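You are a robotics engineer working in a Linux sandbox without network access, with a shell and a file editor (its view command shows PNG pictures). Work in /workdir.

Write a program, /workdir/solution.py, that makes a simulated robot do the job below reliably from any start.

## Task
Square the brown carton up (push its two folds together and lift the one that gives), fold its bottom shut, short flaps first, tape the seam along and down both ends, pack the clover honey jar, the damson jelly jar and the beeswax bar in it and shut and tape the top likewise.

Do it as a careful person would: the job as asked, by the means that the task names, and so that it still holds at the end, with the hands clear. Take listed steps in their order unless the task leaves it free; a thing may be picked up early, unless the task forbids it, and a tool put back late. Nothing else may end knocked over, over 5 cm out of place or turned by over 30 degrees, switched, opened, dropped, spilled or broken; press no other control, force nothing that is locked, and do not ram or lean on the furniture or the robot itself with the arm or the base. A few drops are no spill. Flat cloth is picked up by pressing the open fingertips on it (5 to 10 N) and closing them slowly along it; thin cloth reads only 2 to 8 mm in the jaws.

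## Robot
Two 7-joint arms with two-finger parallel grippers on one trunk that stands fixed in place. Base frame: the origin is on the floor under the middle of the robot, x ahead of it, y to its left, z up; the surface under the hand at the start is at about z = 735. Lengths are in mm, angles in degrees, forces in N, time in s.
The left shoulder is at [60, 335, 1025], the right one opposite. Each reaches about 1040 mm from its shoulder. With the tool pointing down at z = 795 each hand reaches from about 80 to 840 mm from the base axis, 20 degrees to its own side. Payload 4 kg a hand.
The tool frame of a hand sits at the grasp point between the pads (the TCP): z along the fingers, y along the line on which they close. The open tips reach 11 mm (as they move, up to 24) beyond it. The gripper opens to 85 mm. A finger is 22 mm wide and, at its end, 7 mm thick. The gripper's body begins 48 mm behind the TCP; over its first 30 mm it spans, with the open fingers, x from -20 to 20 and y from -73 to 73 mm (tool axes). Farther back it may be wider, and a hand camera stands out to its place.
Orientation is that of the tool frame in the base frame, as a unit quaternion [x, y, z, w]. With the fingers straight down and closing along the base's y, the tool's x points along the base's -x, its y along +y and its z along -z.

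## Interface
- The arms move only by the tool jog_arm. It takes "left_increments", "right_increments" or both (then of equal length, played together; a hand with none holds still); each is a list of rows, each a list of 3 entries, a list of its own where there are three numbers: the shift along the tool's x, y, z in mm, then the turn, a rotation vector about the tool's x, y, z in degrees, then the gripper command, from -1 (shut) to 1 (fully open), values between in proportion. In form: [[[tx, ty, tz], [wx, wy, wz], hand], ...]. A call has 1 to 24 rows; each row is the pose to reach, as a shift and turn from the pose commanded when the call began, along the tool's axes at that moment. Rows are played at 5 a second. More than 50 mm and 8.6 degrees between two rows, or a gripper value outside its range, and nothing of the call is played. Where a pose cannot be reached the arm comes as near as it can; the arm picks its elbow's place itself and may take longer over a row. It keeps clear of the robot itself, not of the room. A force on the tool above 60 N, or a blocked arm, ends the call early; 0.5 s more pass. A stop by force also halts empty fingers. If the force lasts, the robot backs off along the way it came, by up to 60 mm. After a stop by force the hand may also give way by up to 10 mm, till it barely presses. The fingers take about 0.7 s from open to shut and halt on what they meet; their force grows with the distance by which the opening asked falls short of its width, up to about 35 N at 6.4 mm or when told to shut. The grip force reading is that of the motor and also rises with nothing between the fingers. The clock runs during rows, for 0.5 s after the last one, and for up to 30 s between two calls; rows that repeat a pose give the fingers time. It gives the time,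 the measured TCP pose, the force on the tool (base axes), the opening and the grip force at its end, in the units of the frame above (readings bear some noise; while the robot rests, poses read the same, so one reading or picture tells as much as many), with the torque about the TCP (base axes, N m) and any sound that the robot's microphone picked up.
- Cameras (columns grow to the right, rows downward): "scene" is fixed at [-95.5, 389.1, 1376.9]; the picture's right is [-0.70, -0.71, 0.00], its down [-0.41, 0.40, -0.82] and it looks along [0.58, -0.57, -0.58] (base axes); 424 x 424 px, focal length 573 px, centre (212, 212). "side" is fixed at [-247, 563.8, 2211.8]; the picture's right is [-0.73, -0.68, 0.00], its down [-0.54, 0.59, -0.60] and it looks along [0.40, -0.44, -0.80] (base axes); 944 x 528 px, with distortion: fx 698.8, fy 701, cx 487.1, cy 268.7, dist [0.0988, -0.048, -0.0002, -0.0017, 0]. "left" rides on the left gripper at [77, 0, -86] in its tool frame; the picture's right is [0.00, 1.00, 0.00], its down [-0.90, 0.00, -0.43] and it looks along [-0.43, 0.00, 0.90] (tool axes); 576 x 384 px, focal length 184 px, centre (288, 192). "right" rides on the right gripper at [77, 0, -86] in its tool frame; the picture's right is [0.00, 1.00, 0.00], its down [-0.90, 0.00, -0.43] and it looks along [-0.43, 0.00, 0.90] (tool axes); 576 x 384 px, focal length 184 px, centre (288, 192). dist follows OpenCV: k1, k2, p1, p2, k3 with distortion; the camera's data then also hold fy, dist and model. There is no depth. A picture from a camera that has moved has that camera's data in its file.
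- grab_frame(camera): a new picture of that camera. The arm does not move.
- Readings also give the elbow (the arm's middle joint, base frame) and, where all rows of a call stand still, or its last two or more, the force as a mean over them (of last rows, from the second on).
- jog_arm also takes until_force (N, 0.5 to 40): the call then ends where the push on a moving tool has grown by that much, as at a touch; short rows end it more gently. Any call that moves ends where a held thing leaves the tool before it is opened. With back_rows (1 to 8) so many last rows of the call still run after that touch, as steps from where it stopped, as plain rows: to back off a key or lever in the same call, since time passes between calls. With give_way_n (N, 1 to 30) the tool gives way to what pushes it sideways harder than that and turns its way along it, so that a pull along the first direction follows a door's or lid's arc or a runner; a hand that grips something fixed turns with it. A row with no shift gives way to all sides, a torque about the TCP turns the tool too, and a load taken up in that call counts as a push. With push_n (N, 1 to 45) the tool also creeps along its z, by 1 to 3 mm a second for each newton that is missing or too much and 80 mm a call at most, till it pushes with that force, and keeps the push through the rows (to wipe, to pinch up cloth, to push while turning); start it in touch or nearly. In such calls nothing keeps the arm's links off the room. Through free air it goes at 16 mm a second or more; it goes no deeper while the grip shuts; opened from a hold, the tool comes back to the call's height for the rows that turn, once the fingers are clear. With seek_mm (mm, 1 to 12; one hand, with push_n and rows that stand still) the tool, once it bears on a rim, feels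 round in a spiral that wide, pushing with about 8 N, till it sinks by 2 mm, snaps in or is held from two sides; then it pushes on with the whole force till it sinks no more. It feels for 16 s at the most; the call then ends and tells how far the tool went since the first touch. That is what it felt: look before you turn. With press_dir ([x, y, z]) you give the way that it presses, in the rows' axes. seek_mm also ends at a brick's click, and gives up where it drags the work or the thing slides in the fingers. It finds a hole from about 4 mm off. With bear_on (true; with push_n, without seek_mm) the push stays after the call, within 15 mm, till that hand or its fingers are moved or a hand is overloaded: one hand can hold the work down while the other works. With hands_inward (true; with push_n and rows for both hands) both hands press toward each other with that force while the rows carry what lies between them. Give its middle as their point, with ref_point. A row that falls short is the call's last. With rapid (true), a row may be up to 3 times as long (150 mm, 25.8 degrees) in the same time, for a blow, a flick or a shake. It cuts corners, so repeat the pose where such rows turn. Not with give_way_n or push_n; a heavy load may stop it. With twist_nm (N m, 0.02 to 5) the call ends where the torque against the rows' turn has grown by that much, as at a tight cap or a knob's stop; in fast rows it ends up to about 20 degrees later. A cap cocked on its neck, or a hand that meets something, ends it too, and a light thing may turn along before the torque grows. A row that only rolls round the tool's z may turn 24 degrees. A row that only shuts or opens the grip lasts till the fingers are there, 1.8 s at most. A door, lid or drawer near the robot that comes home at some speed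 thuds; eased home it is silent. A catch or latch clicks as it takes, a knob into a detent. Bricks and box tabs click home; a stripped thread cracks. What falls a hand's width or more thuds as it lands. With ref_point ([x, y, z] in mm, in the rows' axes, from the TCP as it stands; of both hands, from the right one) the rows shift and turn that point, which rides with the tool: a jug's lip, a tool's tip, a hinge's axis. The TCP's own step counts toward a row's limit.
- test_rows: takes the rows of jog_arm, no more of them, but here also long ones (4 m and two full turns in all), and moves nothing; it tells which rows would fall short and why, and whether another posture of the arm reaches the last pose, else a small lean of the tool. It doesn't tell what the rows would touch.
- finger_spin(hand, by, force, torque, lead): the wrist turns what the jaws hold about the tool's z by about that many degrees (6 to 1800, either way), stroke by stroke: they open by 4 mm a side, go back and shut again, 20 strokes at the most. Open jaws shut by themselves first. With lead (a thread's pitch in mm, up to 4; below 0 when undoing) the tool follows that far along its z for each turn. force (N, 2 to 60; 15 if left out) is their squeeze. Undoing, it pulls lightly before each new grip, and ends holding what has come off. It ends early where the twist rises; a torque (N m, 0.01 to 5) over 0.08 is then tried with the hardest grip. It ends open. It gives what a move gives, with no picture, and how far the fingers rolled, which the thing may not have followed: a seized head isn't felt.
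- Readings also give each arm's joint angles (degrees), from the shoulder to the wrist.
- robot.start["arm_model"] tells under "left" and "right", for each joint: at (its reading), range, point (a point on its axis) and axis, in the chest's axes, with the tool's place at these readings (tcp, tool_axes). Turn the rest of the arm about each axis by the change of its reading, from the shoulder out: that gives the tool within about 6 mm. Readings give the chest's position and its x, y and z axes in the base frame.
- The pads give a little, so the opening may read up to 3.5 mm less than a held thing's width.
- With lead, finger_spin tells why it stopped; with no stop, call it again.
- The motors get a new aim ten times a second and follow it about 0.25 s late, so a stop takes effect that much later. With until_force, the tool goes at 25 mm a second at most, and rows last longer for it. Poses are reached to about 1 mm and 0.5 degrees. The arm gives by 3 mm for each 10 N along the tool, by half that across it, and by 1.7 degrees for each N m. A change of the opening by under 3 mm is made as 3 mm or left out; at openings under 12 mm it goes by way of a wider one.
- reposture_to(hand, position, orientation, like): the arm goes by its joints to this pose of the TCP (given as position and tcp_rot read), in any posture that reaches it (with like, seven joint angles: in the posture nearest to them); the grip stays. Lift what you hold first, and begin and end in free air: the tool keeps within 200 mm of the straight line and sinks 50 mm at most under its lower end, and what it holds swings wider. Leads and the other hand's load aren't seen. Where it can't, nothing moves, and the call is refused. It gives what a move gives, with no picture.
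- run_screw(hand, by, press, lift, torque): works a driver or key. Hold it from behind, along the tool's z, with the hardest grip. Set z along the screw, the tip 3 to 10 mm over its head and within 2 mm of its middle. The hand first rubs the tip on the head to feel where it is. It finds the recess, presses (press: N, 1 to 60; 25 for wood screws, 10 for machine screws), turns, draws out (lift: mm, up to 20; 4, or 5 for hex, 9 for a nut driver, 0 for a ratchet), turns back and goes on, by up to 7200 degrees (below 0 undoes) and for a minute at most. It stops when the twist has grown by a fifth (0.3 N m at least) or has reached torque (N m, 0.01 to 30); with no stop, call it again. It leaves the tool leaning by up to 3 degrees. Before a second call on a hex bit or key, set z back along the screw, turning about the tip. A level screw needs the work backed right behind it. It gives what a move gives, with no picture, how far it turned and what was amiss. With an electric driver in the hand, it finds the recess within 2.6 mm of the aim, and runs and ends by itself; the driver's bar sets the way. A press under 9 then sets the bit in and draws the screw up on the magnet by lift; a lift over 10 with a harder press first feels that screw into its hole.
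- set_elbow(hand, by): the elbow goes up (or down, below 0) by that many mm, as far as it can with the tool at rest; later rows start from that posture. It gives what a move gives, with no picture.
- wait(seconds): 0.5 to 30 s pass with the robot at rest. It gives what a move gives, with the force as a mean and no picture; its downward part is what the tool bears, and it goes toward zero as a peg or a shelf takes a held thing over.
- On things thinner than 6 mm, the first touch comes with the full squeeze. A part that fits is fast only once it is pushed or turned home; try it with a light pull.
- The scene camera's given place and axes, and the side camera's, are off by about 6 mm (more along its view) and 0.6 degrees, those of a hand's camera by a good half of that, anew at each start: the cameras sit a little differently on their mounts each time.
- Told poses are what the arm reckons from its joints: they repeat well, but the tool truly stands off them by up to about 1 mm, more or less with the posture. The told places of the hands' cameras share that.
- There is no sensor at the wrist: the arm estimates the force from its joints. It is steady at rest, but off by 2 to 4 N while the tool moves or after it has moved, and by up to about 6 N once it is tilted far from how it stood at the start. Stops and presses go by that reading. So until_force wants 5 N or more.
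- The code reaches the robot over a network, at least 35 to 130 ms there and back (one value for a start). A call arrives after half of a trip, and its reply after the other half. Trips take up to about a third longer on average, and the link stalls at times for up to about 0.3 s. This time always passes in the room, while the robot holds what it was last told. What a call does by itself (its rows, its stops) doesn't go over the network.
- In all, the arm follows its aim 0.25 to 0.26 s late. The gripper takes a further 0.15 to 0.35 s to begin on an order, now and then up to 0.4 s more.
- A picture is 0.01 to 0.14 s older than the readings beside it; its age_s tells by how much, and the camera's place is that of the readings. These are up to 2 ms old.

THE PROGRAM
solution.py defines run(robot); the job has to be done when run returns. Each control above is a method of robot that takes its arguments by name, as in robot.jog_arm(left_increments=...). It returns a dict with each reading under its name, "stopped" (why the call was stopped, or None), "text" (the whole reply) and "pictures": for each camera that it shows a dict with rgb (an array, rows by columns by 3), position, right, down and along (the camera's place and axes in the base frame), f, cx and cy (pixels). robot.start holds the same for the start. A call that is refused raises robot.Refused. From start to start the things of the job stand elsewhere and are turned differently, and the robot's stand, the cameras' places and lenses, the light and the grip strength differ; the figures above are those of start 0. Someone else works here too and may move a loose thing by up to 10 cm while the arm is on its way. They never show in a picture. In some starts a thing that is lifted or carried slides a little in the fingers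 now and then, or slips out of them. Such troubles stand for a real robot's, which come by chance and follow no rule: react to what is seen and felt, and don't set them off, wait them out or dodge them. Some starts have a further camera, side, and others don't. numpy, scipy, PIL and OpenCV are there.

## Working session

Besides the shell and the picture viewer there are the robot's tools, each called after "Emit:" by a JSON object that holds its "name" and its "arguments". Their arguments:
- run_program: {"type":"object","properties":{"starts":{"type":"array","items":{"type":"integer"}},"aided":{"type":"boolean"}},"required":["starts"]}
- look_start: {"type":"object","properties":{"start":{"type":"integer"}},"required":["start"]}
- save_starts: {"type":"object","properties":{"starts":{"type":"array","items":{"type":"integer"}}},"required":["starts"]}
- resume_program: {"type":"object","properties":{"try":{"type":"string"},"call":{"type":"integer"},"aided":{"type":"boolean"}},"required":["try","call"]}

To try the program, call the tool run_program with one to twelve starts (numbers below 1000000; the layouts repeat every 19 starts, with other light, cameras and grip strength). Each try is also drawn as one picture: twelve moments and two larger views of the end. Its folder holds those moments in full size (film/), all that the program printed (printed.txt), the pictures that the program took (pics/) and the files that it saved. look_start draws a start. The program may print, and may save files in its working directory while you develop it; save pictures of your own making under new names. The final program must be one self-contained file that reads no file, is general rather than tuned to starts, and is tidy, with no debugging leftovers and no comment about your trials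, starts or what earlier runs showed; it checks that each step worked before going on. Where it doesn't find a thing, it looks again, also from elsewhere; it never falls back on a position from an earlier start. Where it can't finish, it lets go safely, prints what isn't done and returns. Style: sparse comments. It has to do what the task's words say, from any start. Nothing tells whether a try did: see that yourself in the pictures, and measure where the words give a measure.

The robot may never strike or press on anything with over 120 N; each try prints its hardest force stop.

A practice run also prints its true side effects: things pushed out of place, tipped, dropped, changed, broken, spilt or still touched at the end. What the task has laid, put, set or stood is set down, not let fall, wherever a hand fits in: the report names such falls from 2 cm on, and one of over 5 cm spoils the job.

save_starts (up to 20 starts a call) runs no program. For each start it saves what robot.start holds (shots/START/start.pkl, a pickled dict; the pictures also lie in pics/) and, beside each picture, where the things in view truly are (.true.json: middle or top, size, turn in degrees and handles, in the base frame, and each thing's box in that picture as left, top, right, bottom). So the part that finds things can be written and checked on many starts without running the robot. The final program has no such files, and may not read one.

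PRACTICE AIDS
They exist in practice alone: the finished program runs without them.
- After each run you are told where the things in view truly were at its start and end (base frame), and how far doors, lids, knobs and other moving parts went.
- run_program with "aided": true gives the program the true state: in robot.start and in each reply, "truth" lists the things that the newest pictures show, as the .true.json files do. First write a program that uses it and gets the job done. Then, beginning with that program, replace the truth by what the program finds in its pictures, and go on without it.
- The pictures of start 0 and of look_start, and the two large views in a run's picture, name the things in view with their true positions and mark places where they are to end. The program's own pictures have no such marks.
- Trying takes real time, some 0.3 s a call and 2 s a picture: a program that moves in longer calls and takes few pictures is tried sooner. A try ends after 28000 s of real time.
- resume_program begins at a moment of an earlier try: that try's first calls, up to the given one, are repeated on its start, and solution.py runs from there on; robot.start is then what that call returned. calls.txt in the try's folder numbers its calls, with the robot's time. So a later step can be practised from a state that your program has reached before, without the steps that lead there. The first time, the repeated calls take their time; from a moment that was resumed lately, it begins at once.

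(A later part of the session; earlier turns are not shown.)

```bash
cd /workdir; ls dev; cat dev/mk.sh
```

```text
core.py
dbg.py
e1.py
e10.py
e11.py
e12.py
e13.py
e14.py
e15.py
e16.py
e17.py
e18.py
e2.py
e2b.py
e3.py
e3b.py
e4.py
e5.py
e6.py
e7.py
e8.py
e9.py
ex.py
job.py
kin.py
kinlib.py
lib0.py
mk.sh
mont.py
r1.py
t1.py
t2.py
t3.py
t4.py
t5.py
t6.py
vt.py
#!/bin/bash
cd /workdir/dev; cat "$@" > /workdir/solution.py; python -m py_compile /workdir/solution.py
```

```bash
cd /workdir/dev; cat core.py; echo ------; cat job.py; echo ------; cat dbg.py; echo -----; cat r1.py
```

```text
import math

import cv2
import numpy as np
from scipy.optimize import least_squares, minimize
from scipy.spatial.transform import Rotation

X, Y, Z = np.eye(3)
LEFT, RIGHT = 'left', 'right'
HANDS = (LEFT, RIGHT)
SIDE = {LEFT: 1, RIGHT: -1}
DOWN = np.diag([-1., 1., -1.])
TABLE = 735.


class Trouble(Exception):
    """A step did not go as it should."""


def sin(deg):
    return math.sin(math.radians(deg))


def cos(deg):
    return math.cos(math.radians(deg))


def norm(v):
    return float(np.linalg.norm(v))


def unit(v):
    return np.asarray(v, float) / norm(v)


def wrap(deg, period=360.):
    return (deg + period / 2) % period - period / 2


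def heading(deg):
    return np.array([cos(deg), sin(deg), 0.])


def bearing(v):
    return math.degrees(math.atan2(v[1], v[0]))


def rot(axis, deg):
    return Rotation.from_rotvec(unit(axis) * math.radians(deg)).as_matrix()


def angle_between(Ra, Rb):
    return math.degrees(Rotation.from_matrix(Ra.T @ Rb).magnitude())


def tool(turn, lean=0., toward=0.):
    """Fingers down, turned about the vertical, with the wrist leaning toward a bearing."""
    return rot(np.cross(Z, heading(toward)), lean) @ rot(Z, turn) @ DOWN


def swing_and_turn(R, side):
    """Splits an orientation into lean and turn, the turn taken within the wrist's range."""
    axis = np.cross(-Z, R[:, 2])
    swing = axis / max(norm(axis), 1e-9) * math.atan2(norm(axis), -R[2, 2])
    x = Rotation.from_rotvec(-swing).apply(R[:, 0])
    return swing, side * (wrap(side * bearing(-x) - 120) + 120)


def tip_length(gap):
    return 24.3 - 54 * (1 - math.sqrt(1 - ((gap / 2 - 5) / 57.15) ** 2))


class Pose:
    """A hand's place, orientation and opening; None keeps what was."""

    def __init__(self, p=None, R=None, gap=None):
        self.p = None if p is None else np.array(p, float)
        self.R, self.gap = R, gap

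    def after(self, last):
        return Pose(*(b if a is None else a for a, b in zip((self.p, self.R, self.gap), (last.p, last.R, last.gap))))

    def shifted(self, by):
        return Pose(self.p + by, self.R, self.gap)


def tip_at(point, R, gap=0.):
    return Pose(point - R[:, 2] * tip_length(gap), R, gap)


class Frame:
    """A place and yaw on the table: x points away from the robot, y to its left, z is the height."""

    def __init__(self, x, y, yaw):
        self.x, self.y, self.yaw = float(x), float(y), float(yaw)
        self.R = rot(Z, yaw)
        self.origin = np.array([x, y, 0.])

    def __call__(self, x, y, z=0.):
        return self.origin + self.R @ (x, y, z)

    def local(self, p):
        return (np.asarray(p) - self.origin[:np.shape(p)[-1]]) @ self.R[:np.shape(p)[-1], :np.shape(p)[-1]]

    def tool(self, turn, lean=0., toward=0.):
        return tool(turn + self.yaw, lean, toward + self.yaw)

    def toward(self, other, k):
        return Frame(self.x + (other.x - self.x) * k, self.y + (other.y - self.y) * k,
                     self.yaw + (other.yaw - self.yaw) * k)


class Arms:
    """Moves the hands to poses in the base frame and keeps the last readings."""

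    def __init__(self, robot):
        self.robot = robot
        self.reading = robot.start
        self.sounds = []
        self.aim = {h: Pose(self.position(h), self.orientation(h), min(85., self.gap(h))) for h in HANDS}

    def position(self, h):
        return np.array(self.reading[h + '_position'], float)

    def orientation(self, h):
        return Rotation.from_quat(self.reading[h + '_tcp_rot']).as_matrix()

    def force(self, h):
        return np.array(self.reading[h + '_force'], float)

    def torque(self, h):
        return np.array(self.reading[h + '_torque'], float)

    def gap(self, h):
        return self.reading[h + '_finger_gap']

    def lag(self, h):
        """How far the hand is held off its aim."""
        return self.position(h) - self.aim[h].p

    def settle(self, h):
        self.aim[h] = Pose(self.position(h), self.orientation(h), self.aim[h].gap)

    def note(self, reply):
        self.reading = reply
        for line in reply['text'].split('\n'):
            if line.startswith('heard:'):
                self.sounds += [word.strip() for word in line[6:].split(',')]

    def wait(self, seconds):
        self.note(self.robot.wait(seconds=seconds))

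    def row(self, h, pose):
        aim = self.aim[h]
        turn = np.degrees(Rotation.from_matrix(aim.R.T @ pose.R).as_rotvec())
        return [(aim.R.T @ (pose.p - aim.p)).tolist(), turn.tolist(), pose.gap / 42.5 - 1]

    def play(self, tracks, **options):
        """Plays equally long lists of poses; returns why it ended early, or None."""
        count = len(next(iter(tracks.values())))
        size = math.ceil(count / math.ceil(count / 24))
        for i in range(0, count, size):
            part = {h: track[i:i + size] for h, track in tracks.items()}
            rows = {h + '_increments': [self.row(h, pose) for pose in part[h]] for h in part}
            self.note(self.robot.jog_arm(**rows, **options))
            self.aim.update({h: part[h][-1] for h in part})
            if self.reading['stopped']:
                for h in HANDS:
                    self.settle(h)
                return self.reading['stopped']
            for h in part:
                off = norm(self.lag(h)) + 3 * angle_between(self.aim[h].R, self.orientation(h))
                if h + ' hand out of reach' in self.reading['text'] and off > 8:
                    self.settle(h)
                    return f'the {h} hand is out of reach'
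        return None

    def tracks(self, ways, step, turn):
        """Rows through the given poses, the hands keeping time with each other."""
        last = {h: self.aim[h] for h in ways}
        tracks = {h: [] for h in ways}
        for i in range(max(map(len, ways.values()))):
            goal = {h: way[min(i, len(way) - 1)].after(last[h]) for h, way in ways.items()}
            ends, count = {}, 1
            for h in ways:
                (s0, t0), (s1, t1) = ends[h] = [swing_and_turn(q.R, SIDE[h]) for q in (last[h], goal[h])]
                if angle_between(last[h].R, goal[h].R) < 45:
                    t1 = t0 + wrap(t1 - t0)
                    ends[h][1] = s1, t1
                sweep = math.degrees(norm(s1 - s0)) + abs(t1 - t0)
                count = max(count, math.ceil(norm(goal[h].p - last[h].p) / step), math.ceil(sweep / turn))
            for h in ways:
                (s0, t0), (s1, t1) = ends[h]
                for k in np.arange(1, count + 1) / count:
                    R = Rotation.from_rotvec(s0 + (s1 - s0) * k).as_matrix() @ tool(t0 + (t1 - t0) * k)
                    tracks[h].append(Pose(last[h].p + (goal[h].p - last[h].p) * k, R, goal[h].gap))
            last = goal
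        return tracks

    def attempt(self, ways, step=35., turn=8., **options):
        return self.play(self.tracks(ways, step, turn), **options)

    def move(self, ways, **options):
        stopped = self.attempt(ways, **options)
        if stopped:
            raise Trouble(stopped)

    def go(self, h, *way, **options):
        self.move({h: way}, **options)

    def both(self, pose, *args, **options):
        """Both hands go through pose(hand, *a) for each a."""
        self.move({h: [pose(h, *a) for a in args] for h in HANDS}, **options)

    def shift(self, h, by, **options):
        self.go(h, self.aim[h].shifted(by), **options)

    def touch(self, h, by, force=6.):
        """Moves on until the hand meets something; tells whether it did."""
        return bool(self.attempt({h: [self.aim[h].shifted(by)]}, step=3., until_force=force))

    def grip(self, gaps):
        self.move({h: [Pose(gap=gap)] * 6 for h, gap in gaps.items()})
------


# The carton, measured from the middle of its walls.
HALF_LENGTH, HALF_WIDTH, CARD = 110., 75., 3.5
SHORT_HINGE, LONG_HINGE, SHORT_FLAP, LONG_FLAP = 47., 50.5, 76., 77.
END = HALF_LENGTH + CARD
LID = LONG_HINGE + CARD / 2
ON_FLAPS, ON_SIDE, UPRIGHT = TABLE + 126.5, TABLE + HALF_WIDTH + CARD, TABLE + 52.5
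WORK_YAW = 25.

# The tape gun: x from handle to roller, y toward the roll, z off its side plate.
ROLLER, ROLLER_RADIUS = np.array([141., -50., 0.]), 13.
GUN_GRIP, GUN_LEAN = np.array([-44., -16., 0.]), 45.


class Job:
    def __init__(self, robot):
        self.arms = Arms(robot)

    def lift_hands(self, height):
        arms = self.arms
        ways = {h: [arms.aim[h].shifted(Z * (height - arms.aim[h].p[2]))] for h in HANDS if arms.aim[h].p[2] < height}
        if ways:
            arms.move(ways)

    def drag_flat(self, path):
        """Slides the flat carton along a list of frames under two fingertips."""
        arms = self.arms
        spots = {LEFT: 45., RIGHT: -195.}

        def on(h, frame, z):
            return tip_at(frame(0, spots[h], z), tool(SIDE[h] * 90, 10, SIDE[h] * 90))
        arms.both(on, (path[0], TABLE + 110), (path[0], TABLE + 20))
        arms.both(on, (path[0], TABLE + 5), step=3)
        self.dbg('pressed')
        arms.both(on, *[(frame, TABLE + 5) for frame in path], step=12, turn=4)
        arms.both(on, (path[-1], TABLE + 30), step=8)

    def open_tube(self, flat):
        """Pushes the two folds together and swings the right one up until the walls stand square."""
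        arms = self.arms
        fold = {LEFT: HALF_LENGTH, RIGHT: -HALF_LENGTH - 2 * HALF_WIDTH}

        def finger(h, y, z, lean=10):
            return tip_at(flat(0, y, z), flat.tool(0, lean, 90 * SIDE[h]))

        def tip(h):
            return flat.local(arms.position(h) + arms.orientation(h)[:, 2] * tip_length(0))
        arms.both(lambda h, z: finger(h, fold[h] + SIDE[h] * 17, z), (TABLE + 60,), (TABLE + 8,))
        level = {}
        for h, above in ((LEFT, .3), (RIGHT, 7.)):
            if not arms.touch(h, -Z * 14, 5):
                raise Trouble('the table was not felt')
            level[h] = tip(h)[2] + above
        arms.both(lambda h: finger(h, fold[h] + SIDE[h] * 17, level[h]), ())
        arms.go(LEFT, finger(LEFT, fold[LEFT] + 7, level[LEFT]), step=4)
        if not arms.touch(RIGHT, flat.R @ Y * 35, 8):
            raise Trouble('the folds were not felt')
        y = {h: tip(h)[1] for h in HANDS}
        self.dbg(f'folds {y} {level}')

        def stage(h, angle, squeeze, lean):
            if h == LEFT:
                return finger(h, y[h] - squeeze * .8, level[h] + (lean - 10) * .06, lean)
            return finger(h, y[h] + squeeze + 2 * HALF_WIDTH * (cos(2) - cos(angle)),
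                          level[h] + 2 * HALF_WIDTH * (sin(angle) - sin(2)))
        arms.both(stage, (2, 9, 10), step=1)
        self.dbg('squeezed')
        arms.both(stage, (8, 9, 10), step=1)
        self.dbg('lifted')
        keys = np.array([(8, 9, 10), (20, 5, 10), (40, 3, 25), (65, 3, 42), (86, 3, 42)], float)
        for a, b in zip(keys, keys[1:]):
            arms.both(stage, *np.linspace(a, b, 9)[1:])
            self.dbg(f'arc {b[0]}')
        return Frame(*flat(0, tip(LEFT)[1] - 7 - END)[:2], flat.yaw)

    @staticmethod
    def clasp(h, frame, height, roll=0., squeeze=0., gap=85., along=0.):
        """A hand's fingertips on an end wall, with the carton rolled about its long axis."""
        side = SIDE[h]
        R = rot(Y, -45) @ tool(side * 90, 55, side * 90)
        point = rot(Y, roll) @ (along, side * (END + 11 * abs(R[1, 0]) - squeeze), 0)
        return tip_at(frame(*point) + Z * height, frame.R @ rot(Y, roll) @ R, gap)

    def clasp_tube(self, tube):
        arms = self.arms
        high = {LEFT: -25., RIGHT: 40.}
        arms.both(lambda h: self.clasp(h, tube, ON_SIDE + high[h], gap=0), (), step=8, turn=4)
        self.dbg('slid', True)
        arms.both(lambda h, k: self.clasp(h, tube, ON_SIDE + 12 * k + high[h] * (1 - k), gap=85 * k),
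                  *[(k,) for k in np.linspace(0, 1, 9)[1:]])
        self.dbg('opened', True)
        arms.both(self.clasp, (tube, ON_SIDE), step=3)
        self.dbg('down', True)

    def roll_over(self, start, low, goal, high, along=0.):
        """Turns the clasped carton a quarter about its long axis, near side up, and sets it down."""
        arms = self.arms
        arms.both(self.clasp, (start, low, 0, 7, 85, along), step=1.5)
        self.dbg('squeeze', True)
        peak = TABLE + 165
        way = []
        for k in np.linspace(0, 1, 21):
            base = low + (high - low) * k + 12
            way.append((start.toward(goal, k), base + (peak - base) * sin(180 * k) ** .6, 90 * k, 7, 85, along))
        arms.both(self.clasp, *way, step=12)
        self.dbg('rolled', True)
        arms.both(self.clasp, (goal, high, 90, 5, 85, along), (goal, high - 8, 90, 2, 85, along), step=2)
        self.dbg('set', True)
        arms.both(self.clasp, (goal, high - 8, 90, -35, 85, along), step=4)
        self.dbg('free', True)
------


import pickle
np.set_printoptions(precision=1, suppress=True, linewidth=200)


def truth(reply):
    return {x['name']: x for x in reply.get('truth') or []}


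def snap(self, cam, name=None):
    r = self.arms.robot.grab_frame(camera=cam)
    p = r['pictures'][cam]
    if name:
        cv2.imwrite(f'{name}.png', p['rgb'][:, :, ::-1])
        pickle.dump(dict(pic=p, truth=r.get('truth'), last={k: v for k, v in self.arms.reading.items() if k != 'pictures'}), open(f'{name}.pkl', 'wb'))
    return truth(r)


def dbg(self, tag, picture=False, hands=HANDS):
    a = self.arms
    self.count = getattr(self, 'count', 0) + 1
    print(f"[{tag}] t={a.reading['clock']}", a.sounds[getattr(self, 'told', 0):] or '')
    self.told = len(a.sounds)
    for h in hands:
        print('  ', h[0], a.position(h), 'lag', a.lag(h), 'F', a.force(h), 'T', a.torque(h), a.gap(h), np.round(a.reading[h + '_joint angles']).astype(int).tolist())
    if picture:
        T = snap(self, picture if isinstance(picture, str) else 'scene', f'd{self.count:02d}_' + tag.split()[0])
        out = [''.join(w[0] for w in k.split()[2:]) + f"={t['now']}" for k, t in sorted(T.items()) if 'now' in t and not k.endswith(('back wall', 'right wall'))]
        out += [f"| {k.split()[-1] if k != 'brown carton' else 'F'} {t['centre']} {t.get('yaw', '')} {t.get('tilt', '')}" for k, t in T.items() if k in ('brown carton', 'brown carton left wall', 'brown carton right wall')]
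        print('   ST', *out)
        return T


_note = Arms.note
def note(self, reply):
    _note(self, reply)
    extra = [l[:170] for l in reply['text'].split('\n') if l and not l.startswith(('clock', 'left_', 'right_', 'chest', 'left joints', 'right joints', 'heard', 'stops so far', 'stopped in row'))]
    if extra: print('   NOTE', extra)
Arms.note = note
Job.dbg, Job.snap = dbg, snap


def box_from_truth(T):
    l, r = (np.array(T[f'brown carton {k} wall']['centre']) for k in ('left', 'right'))
    return Frame(*(l + r)[:2] / 2, wrap(bearing(l - r) - 90, 180)), T['brown carton left wall']['now']
-----


def run(robot):
    j = Job(robot); a = j.arms
    T = truth(robot.start); c = T['brown carton']
    flat = Frame(*c['centre'][:2], c['yaw'] + 90)
    goal = Frame(460, -135, 0)
    j.drag_flat([flat.toward(goal, k) for k in np.linspace(0, 1, 6)])
    a.both(lambda h: a.aim[h].shifted(Z * 60), ())
    c = j.dbg('dragged', True)['brown carton']
    flat = Frame(*c['centre'][:2], c['yaw'] + 90)
    tube = j.open_tube(flat)
    j.dbg(f'tube {tube.x} {tube.y}', True)
    j.clasp_tube(tube)
    j.roll_over(tube, ON_SIDE, Frame(460, -200, 15), ON_FLAPS)
```

```bash
cd /workdir/dev; cat lib0.py; echo ------; cat ex.py; echo ------; cat e3.py; echo -----; cat e3b.py; echo ----; cat e8.py; echo; echo ----; cat e11.py; cat ../runs/023_start7/printed.txt
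```

```text
import math, json, pickle
import numpy as np
import cv2
from scipy.spatial.transform import Rotation as Rot, Slerp

np.set_printoptions(precision=1, suppress=True, linewidth=200)
HANDS = ('left', 'right')
X, Y, Z = np.eye(3)

def unit(v):
    v = np.asarray(v, float)
    return v / np.linalg.norm(v)

def rot(axis, deg):
    return Rot.from_rotvec(unit(axis) * math.radians(deg)).as_matrix()

def frame(z, x=None, y=None):
    z = unit(z)
    if x is not None:
        x = unit(np.asarray(x, float) - z * np.dot(x, z))
        y = np.cross(z, x)
    else:
        y = unit(np.asarray(y, float) - z * np.dot(y, z))
        x = np.cross(y, z)
    return np.column_stack([x, y, z])

DOWN = frame(-Z, x=-X)

def angle(Ra, Rb):
    return math.degrees(Rot.from_matrix(Ra.T @ Rb).magnitude())

class Bot:
    def __init__(s, robot):
        s.r = robot
        s.last = robot.start
        s.cmd = {}
        s.grip = {}
        s.n = 0
        s.verbose = True
        for h in HANDS:
            s.sync(h)
            s.grip[h] = float(np.clip(s.last[h + '_finger_gap'] / 42.5 - 1, -1, 1))
    def pos(s, h): return np.array(s.last[h + '_position'], float)
    def ori(s, h): return Rot.from_quat(s.last[h + '_tcp_rot']).as_matrix()
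    def force(s, h): return np.array(s.last[h + '_force'], float)
    def gap(s, h): return s.last[h + '_finger_gap']
    def sync(s, h): s.cmd[h] = (s.pos(h), s.ori(h))
    def show(s, tag=''):
        L = s.last
        print(f"[{tag}] t={L['clock']}", 'STOP ' + str(L['stopped'])[11:75] if L.get('stopped') else '')
        for h in (s.moved if hasattr(s,'moved') else HANDS):
            print('    ', h[0], s.pos(h), 'e', s.cmd[h][0] - s.pos(h), round(angle(s.cmd[h][1], s.ori(h)), 1), 'F', s.force(h), 'T', np.round(L[h + '_torque'], 2).tolist(), 'gap', L[h + '_finger_gap'], L[h + '_grip_force'], 'q', np.round(L[h + '_joint angles']).astype(int).tolist())
    def rows(s, h, poses):
        p0, R0 = s.cmd[h]
        return [[(R0.T @ (p - p0)).tolist(), np.degrees(Rot.from_matrix(R0.T @ R).as_rotvec()).tolist(), float(g)] for p, R, g in poses]
    def play(s, tracks, tag='', **kw):
        n = max(len(t) for t in tracks.values()); s.moved = list(tracks)
        tracks = {h: list(t) + [t[-1]] * (n - len(t)) for h, t in tracks.items()}
        k = -(-n // 24); per = -(-n // k)
        for i in range(0, n, per):
            args = {h + '_increments': s.rows(h, t[i:i + per]) for h, t in tracks.items()}
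            s.last = s.r.jog_arm(**args, **kw)
            for h, t in tracks.items():
                p, R, g = t[i:i + per][-1]
                s.cmd[h] = (np.array(p, float), R); s.grip[h] = g
            if s.last['stopped'] or 'push_n' in kw or 'give_way_n' in kw:
                for h in tracks: s.sync(h)
            extra = [l for l in s.last['text'].split('\n') if not l.startswith(('clock','left_','right_','chest','left joints','right joints'))]
            extra = [l[:150] for l in extra if not l.startswith(('stops so far', 'stopped in row'))]
            if extra: print('    NOTE', extra)
            for h in tracks:
                if h + ' hand out of reach' in s.last['text'] and np.linalg.norm(s.cmd[h][0]-s.pos(h))+3*angle(s.cmd[h][1],s.ori(h))>10:
                    s.sync(h); s.show('REACH'); raise SystemExit
            if s.last['stopped']: break
        if s.verbose: s.show(tag)
        return s.last['stopped']
    def line(s, a, b, g, step=40., turn=7., n=None):
        if n is None:
            n = max(1, math.ceil(np.linalg.norm(b[0] - a[0]) / step), math.ceil(angle(a[1], b[1]) / turn))
        w = Rot.from_matrix(a[1].T @ b[1]).as_rotvec()
        return [(a[0] + (b[0] - a[0]) * k / n, a[1] @ Rot.from_rotvec(w * k / n).as_matrix(), g) for k in range(1, n + 1)]
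    def track(s, h, ways, step=40., turn=7.):
        cur, g, out = s.cmd[h], s.grip[h], []
        for w in ways:
            w = tuple(w) + (None,) * (3 - len(w))
            p = cur[0] if w[0] is None else np.array(w[0], float)
            R = cur[1] if w[1] is None else w[1]
            g = g if w[2] is None else w[2]
            out += s.line(cur, (p, R), g, step, turn)
            cur = (p, R)
        return out
    def go(s, h, *ways, step=40., turn=7., tag='', **kw):
        return s.play({h: s.track(h, ways, step, turn)}, tag=tag, **kw)
    def go2(s, L, Rr, step=40., turn=7., tag='', **kw):
        return s.play({'left': s.track('left', L, step, turn), 'right': s.track('right', Rr, step, turn)}, tag=tag, **kw)
    def snap(s, cam, name=None):
        r = s.r.grab_frame(camera=cam)
        p = r['pictures'][cam]
        s.shot = r
        if name:
            cv2.imwrite(f'{name}.png', p['rgb'][:, :, ::-1])
            pickle.dump(dict(pic=p, truth=r.get('truth'), last={k: v for k, v in s.last.items() if k != 'pictures'}), open(f'{name}.pkl', 'wb'))
        return p

def gcmd(mm): return mm / 42.5 - 1

def truth(reply):
    t = reply['truth']
    if isinstance(t, dict): t = t.get('things', t)
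    return {x['name']: x for x in t}

def lookat(target, cam, up_hint):
    """tool pose whose camera sits at cam and looks at target; up_hint = picture's up"""
    a = unit(np.asarray(target, float) - cam)
    d = -unit(np.asarray(up_hint, float) - a * np.dot(up_hint, a))
    Rc = np.column_stack([np.cross(d, a), d, a])
    Ct = np.column_stack([[0, 1, 0], unit([-0.903, 0, -0.43]), unit([-0.43, 0, 0.903])])
    R = Rc @ Ct.T
    return np.asarray(cam, float) - R @ np.array([77., 0, -86]), R

def state(b, cam='side', name=None, keys=('brown carton',)):
    b.snap(cam, name)
    T = truth(b.shot)
    out = []
    for k, t in T.items():
        if k.startswith('brown carton') and 'now' in t: out.append(''.join(w[0] for w in k.split()[2:]) + f"={t['now']}")
    for k in keys:
        if k in T: out.append(f"| {k.split()[-1]} {T[k].get('centre', T[k].get('top'))} yaw {T[k]['yaw']} tilt {T[k].get('tilt')}")
    for k in T:
        if 'tape' in k and 'gun' not in k: out.append('| ' + str(T[k]))
    print('  STATE', name or '', ' '.join(out))
    return T

def repost(b, h, p, R, like=None, tag='repost'):
    kw = {} if like is None else dict(like=[float(x) for x in like])
    b.last = b.r.reposture_to(hand=h, position=[float(x) for x in p], orientation=Rot.from_matrix(R).as_quat().tolist(), **kw)
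    b.cmd[h] = (np.array(p, float), R); b.moved = [h]
    if b.last['stopped']: b.sync(h)
    if b.verbose: b.show(tag)

ROLLER = np.array([141., -50., 0.])
def gunR(t, n, phi):
    """gun axes for travel t, direction to the surface n, at angle phi in the gun's plane"""
    c, s_ = math.cos(math.radians(phi)), math.sin(math.radians(phi))
    return np.column_stack([n * c + t * s_, n * s_ - t * c, np.cross(t, n)])

def reach(gap):
    return 24.3 - 54 * (1 - math.sqrt(1 - ((gap / 2 - 5) / 57.15) ** 2))
------
sin=lambda d: math.sin(math.radians(d)); cos=lambda d: math.cos(math.radians(d))
def geom(T):
    l,r=T['brown carton left wall'],T['brown carton right wall']
    cl,cr=np.array(l['centre']),np.array(r['centre'])
    th=l['now']; return (cl+cr)/2, T['brown carton']['yaw']+th, th
def pinch(h,c,wyaw,th,z,g):
    s=1 if h=='left' else -1
    w=rot(Z,wyaw)@X; n=np.cross(Z,w)
    e=-w*cos(th)+n*sin(th)
    p=c+s*110*e; p[2]=z
    return (p,frame(-Z,x=-w),g)
RGT=rot(Y,-31)@DOWN; pGT=np.array([-49.5,-17.6,-4.])
def GW(r,psi,t=Y):
    R=gunR(t,-Z,psi); return (np.asarray(r,float)+R@(pGT-ROLLER), R@RGT)
RGT=rot(Y,-45)@DOWN@rot(Z,180); pGT=np.array([-44,-16,0.])
------
def run(robot):
    b = Bot(robot); b.verbose=False
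    def tip(p, R): return p - R[:,2]*24
    T = truth(robot.start)
    for trial,(tl,tr,hl,hr,lift) in enumerate([(10,10,0.3,7,'right'),(0,0,.5,.5,'left'),(0,0,.5,.5,'right')]):
        c = np.array(T['brown carton']['centre']); c[2] = 735
        u = rot(Z, T['brown carton']['yaw']) @ X
        v = np.cross(Z, u)
        def P(a, bb, z): return c + a*u + bb*v + z*Z
        RL = rot(v,-tl) @ frame(-Z, x=-v); RR = rot(v,tr) @ frame(-Z, x=-v)
        b.go2([(tip(P(-122,0,60),RL), RL, -1)], [(tip(P(272,0,60),RR), RR, -1)], tag='above')
        b.go2([(tip(P(-122,0,6),RL),)], [(tip(P(272,0,6),RR),)])
        for h,hh in (('left',hl),('right',hr)):
            b.go(h, (b.cmd[h][0]-Z*12,), until_force=5, step=2, tag='touch')
            print(h, b.pos(h), RL[:,2], RR[:,2])
            b.go(h, (b.pos(h)+[0,0,hh],))
        b.go('left', (b.cmd['left'][0]+u*5,), step=4)
        b.go('right', (b.cmd['right'][0]-u*30,), until_force=8, step=3, tag='push')
        for k in range(6):
            b.go2([(b.cmd['left'][0]+u*2.5,)], [(b.cmd['right'][0]-u*2.5,)], step=1)
            print(trial, b.pos('left'), b.pos('right'), b.force('left'), b.force('right'))
            T=state(b,'scene')
            if abs(b.force('right')[1])>38 or T['brown carton left wall']['now']>4: break
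        for k in range(3):
            b.go(lift, (b.cmd[lift][0]+Z*5,), step=1)
            print(trial, 'lift', b.pos('left'), b.pos('right'), b.force('left'), b.force('right'))
            T=state(b,'scene',f't{trial}_{k}')
        if T['brown carton left wall']['now']>4: return
        b.go(lift, (b.cmd[lift][0]-Z*15,), step=3)
        b.go2([(b.pos('left')-u*8,),(b.pos('left')-u*8+Z*50,)], [(b.pos('right')+u*8,),(b.pos('right')+u*8+Z*50,)], step=10)
        T=state(b,'scene')
-----
def run(robot):
    b = Bot(robot); b.verbose=True
    u=-Y; v=X
    pl,RL=b.cmd['left']; pr,RR=b.cmd['right']
    # resumed under load: the commanded pose lies ahead of the measured one
    b.cmd['left']=(pl+u*7.5,RL); b.cmd['right']=(pr-u*10,RR)
    tl=pl+RL[:,2]*24; tr=pr+RR[:,2]*24
    def arc(th,pre): 
        a,a0=math.radians(th),math.radians(7.9)
        return tr + u*(150*(math.cos(a)-math.cos(a0))-pre) + Z*150*(math.sin(a)-math.sin(a0))
    def L(t,pre):
        R=rot(v,-t)@frame(-Z,x=-v); return (tl+u*pre+Z*(t-10)*.06-R[:,2]*24,R,-1)
    def seg(a,c,p0,p1,t0,t1):
        n=8
        b.play({'left':[L(t0+(t1-t0)*k/n,(p0+(p1-p0)*k/n)*.75) for k in range(1,n+1)],
                'right':[(arc(a+(c-a)*k/n,p0+(p1-p0)*k/n)-RR[:,2]*24,RR,-1) for k in range(1,n+1)]},tag=f'arc{c}')
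        state(b,'scene',f'arc{c}')
    seg(7.9,20,10,5,10,10); seg(20,40,5,3,10,25); seg(40,65,3,3,25,42); seg(65,88,3,3,42,42)
    def off():
        b.go('right', (b.cmd['right'][0]+u*70,), step=5)
        state(b,'scene')
        robot.wait(seconds=5)
        state(b,'scene','rel')
    off()
----
def carry(h,c,a,gap,off=0.,dz=0.,sx=.4,sz=.4):
    s=1 if h=='left' else -1
    z=unit([sx,-s*math.sqrt(1-sx*sx-sz*sz),-sz]); y=-s*unit([sz,0,sx])
    R=rot(Y,a)@frame(z,y=y)
    return (c+Z*dz+s*Y*(113.5+off+11*abs(R[1,0]))-R[:,2]*reach(gap),R,gcmd(gap))
def run(robot):
    b = Bot(robot)
    c=np.array([410,-157,813.])
    b.go2([carry('left',c,0,0,dz=-30)],[carry('right',c,0,0,dz=40)],step=8,turn=4,tag='slide')
    state(b,'scene','s0')
    b.play({h:[carry(h,c,0,85*k/8,dz=dz*(1-k/8)) for k in range(1,9)] for h,dz in (('left',-30),('right',40))},tag='open')
    state(b,'scene','s1')
    b.go2([carry('left',c,0,85,-6)],[carry('right',c,0,85,-6)],step=1.5,tag='squeeze')
    state(b,'scene','s2')
    def cc(a): return c+Z*(10+127*math.sin(math.radians(min(a*1.5,90)))*.75-30*max(0,a-60)/30)
    for a0 in (0,45):
        b.play({h:[carry(h,cc(a),a,85,-6) for a in np.linspace(a0,a0+45,12)] for h in HANDS},tag='turn')
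        state(b,'scene',f't{a0}')

----
def geom(T):
    l,r=T['brown carton left wall'],T['brown carton right wall']
    cl,cr=np.array(l['centre']),np.array(r['centre'])
    th=l['now']; return (cl+cr)/2, T['brown carton']['yaw']+th, th
def pinch(h,c,wyaw,th,z,g):
    s=1 if h=='left' else -1
    w=rot(Z,wyaw)@X; n=np.cross(Z,w)
    e=-w*math.cos(math.radians(th))+n*math.sin(math.radians(th))
    p=c+s*110*e; p[2]=z
    return (p,frame(-Z,x=-w),g)
def run(robot):
    b = Bot(robot); b.verbose=False
    T=truth(robot.start)
    c,wy,th=geom(T); print(c,wy,th)
    b.go2([(b.cmd['left'][0]+[0,40,180],)],[(b.cmd['right'][0]+[0,-40,180],)])
    for mx in (110,125,140):
        c,wy,th=geom(T); print(c,wy,th)
        b.go2([pinch('left',c,wy,th,1040,0),pinch('left',c,wy,th,975,0)],[pinch('right',c,wy,th,1040,0),pinch('right',c,wy,th,975,0)],step=20)
        b.play({h:[pinch(h,c,wy,th,975,-1)]*4 for h in HANDS}); b.show('grip')
        state(b,'scene',f'g{mx}')
        b.play({h:[pinch(h,c,wy*(1-k),th+(mx-th)*k,975,-1) for k in np.linspace(0,1,16)] for h in HANDS}); b.show('over')
        state(b,'scene',f'o{mx}')
        b.play({h:[pinch(h,c,0,mx+(90-mx)*k,975,-1) for k in np.linspace(0,1,10)] for h in HANDS})
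        state(b,'scene')
        b.play({h:[pinch(h,c,0,90,975,0)]*4+[pinch(h,c,0,90,z,0) for z in (1000,1020,1040)] for h in HANDS})
        robot.wait(seconds=2)
        T=state(b,'scene',f'r{mx}')
[pressed] t=5.6 
   l [ 412.2 -102.5  769.8] lag [ 0.2 -0.7  6.1] F [-4.1  5.5 13.6] T [-0.1 -0.2  0.3] 0.0 [38, 48, -14, 91, 6, 34, 38]
   r [ 412.7 -350.7  771.5] lag [ 0.7 -0.5  7.8] F [-1.6 -2.3 18.2] T [-0.1  0.4  0.1] 0.0 [-40, 43, -40, 122, 37, 28, 64]
[dragged] t=9.9 
   l [459.9 -85.3 849.2] lag [-0.1  0.5  0.5] F [-0.8  0.6 -1.3] T [-0.1 -0.2  0.1] 0.0 [33, 44, -15, 83, 4, 48, 43]
   r [ 459.9 -334.7  849.6] lag [-0.1 -0.5  0.9] F [-0.2 -0.9 -0.6] T [ 0.2  0.1 -0.1] 0.0 [-42, 39, -51, 110, 28, 45, 68]
   ST bbf=0.0 btf=0.0 fbf=0.0 ftf=0.0 lbf=0.0 ltf=0.0 lw=2.0 | F [460.0, -136.0, 737.0] -90.0 0 | wall [460.0, -100.0, 743.0]  
Traceback (most recent call last):
  File "solution.py", line 392, in run
    tube = j.open_tube(flat)
  File "solution.py", line 281, in open_tube
    raise Trouble('the folds were not felt')
<run_path>.Trouble: the folds were not felt
```

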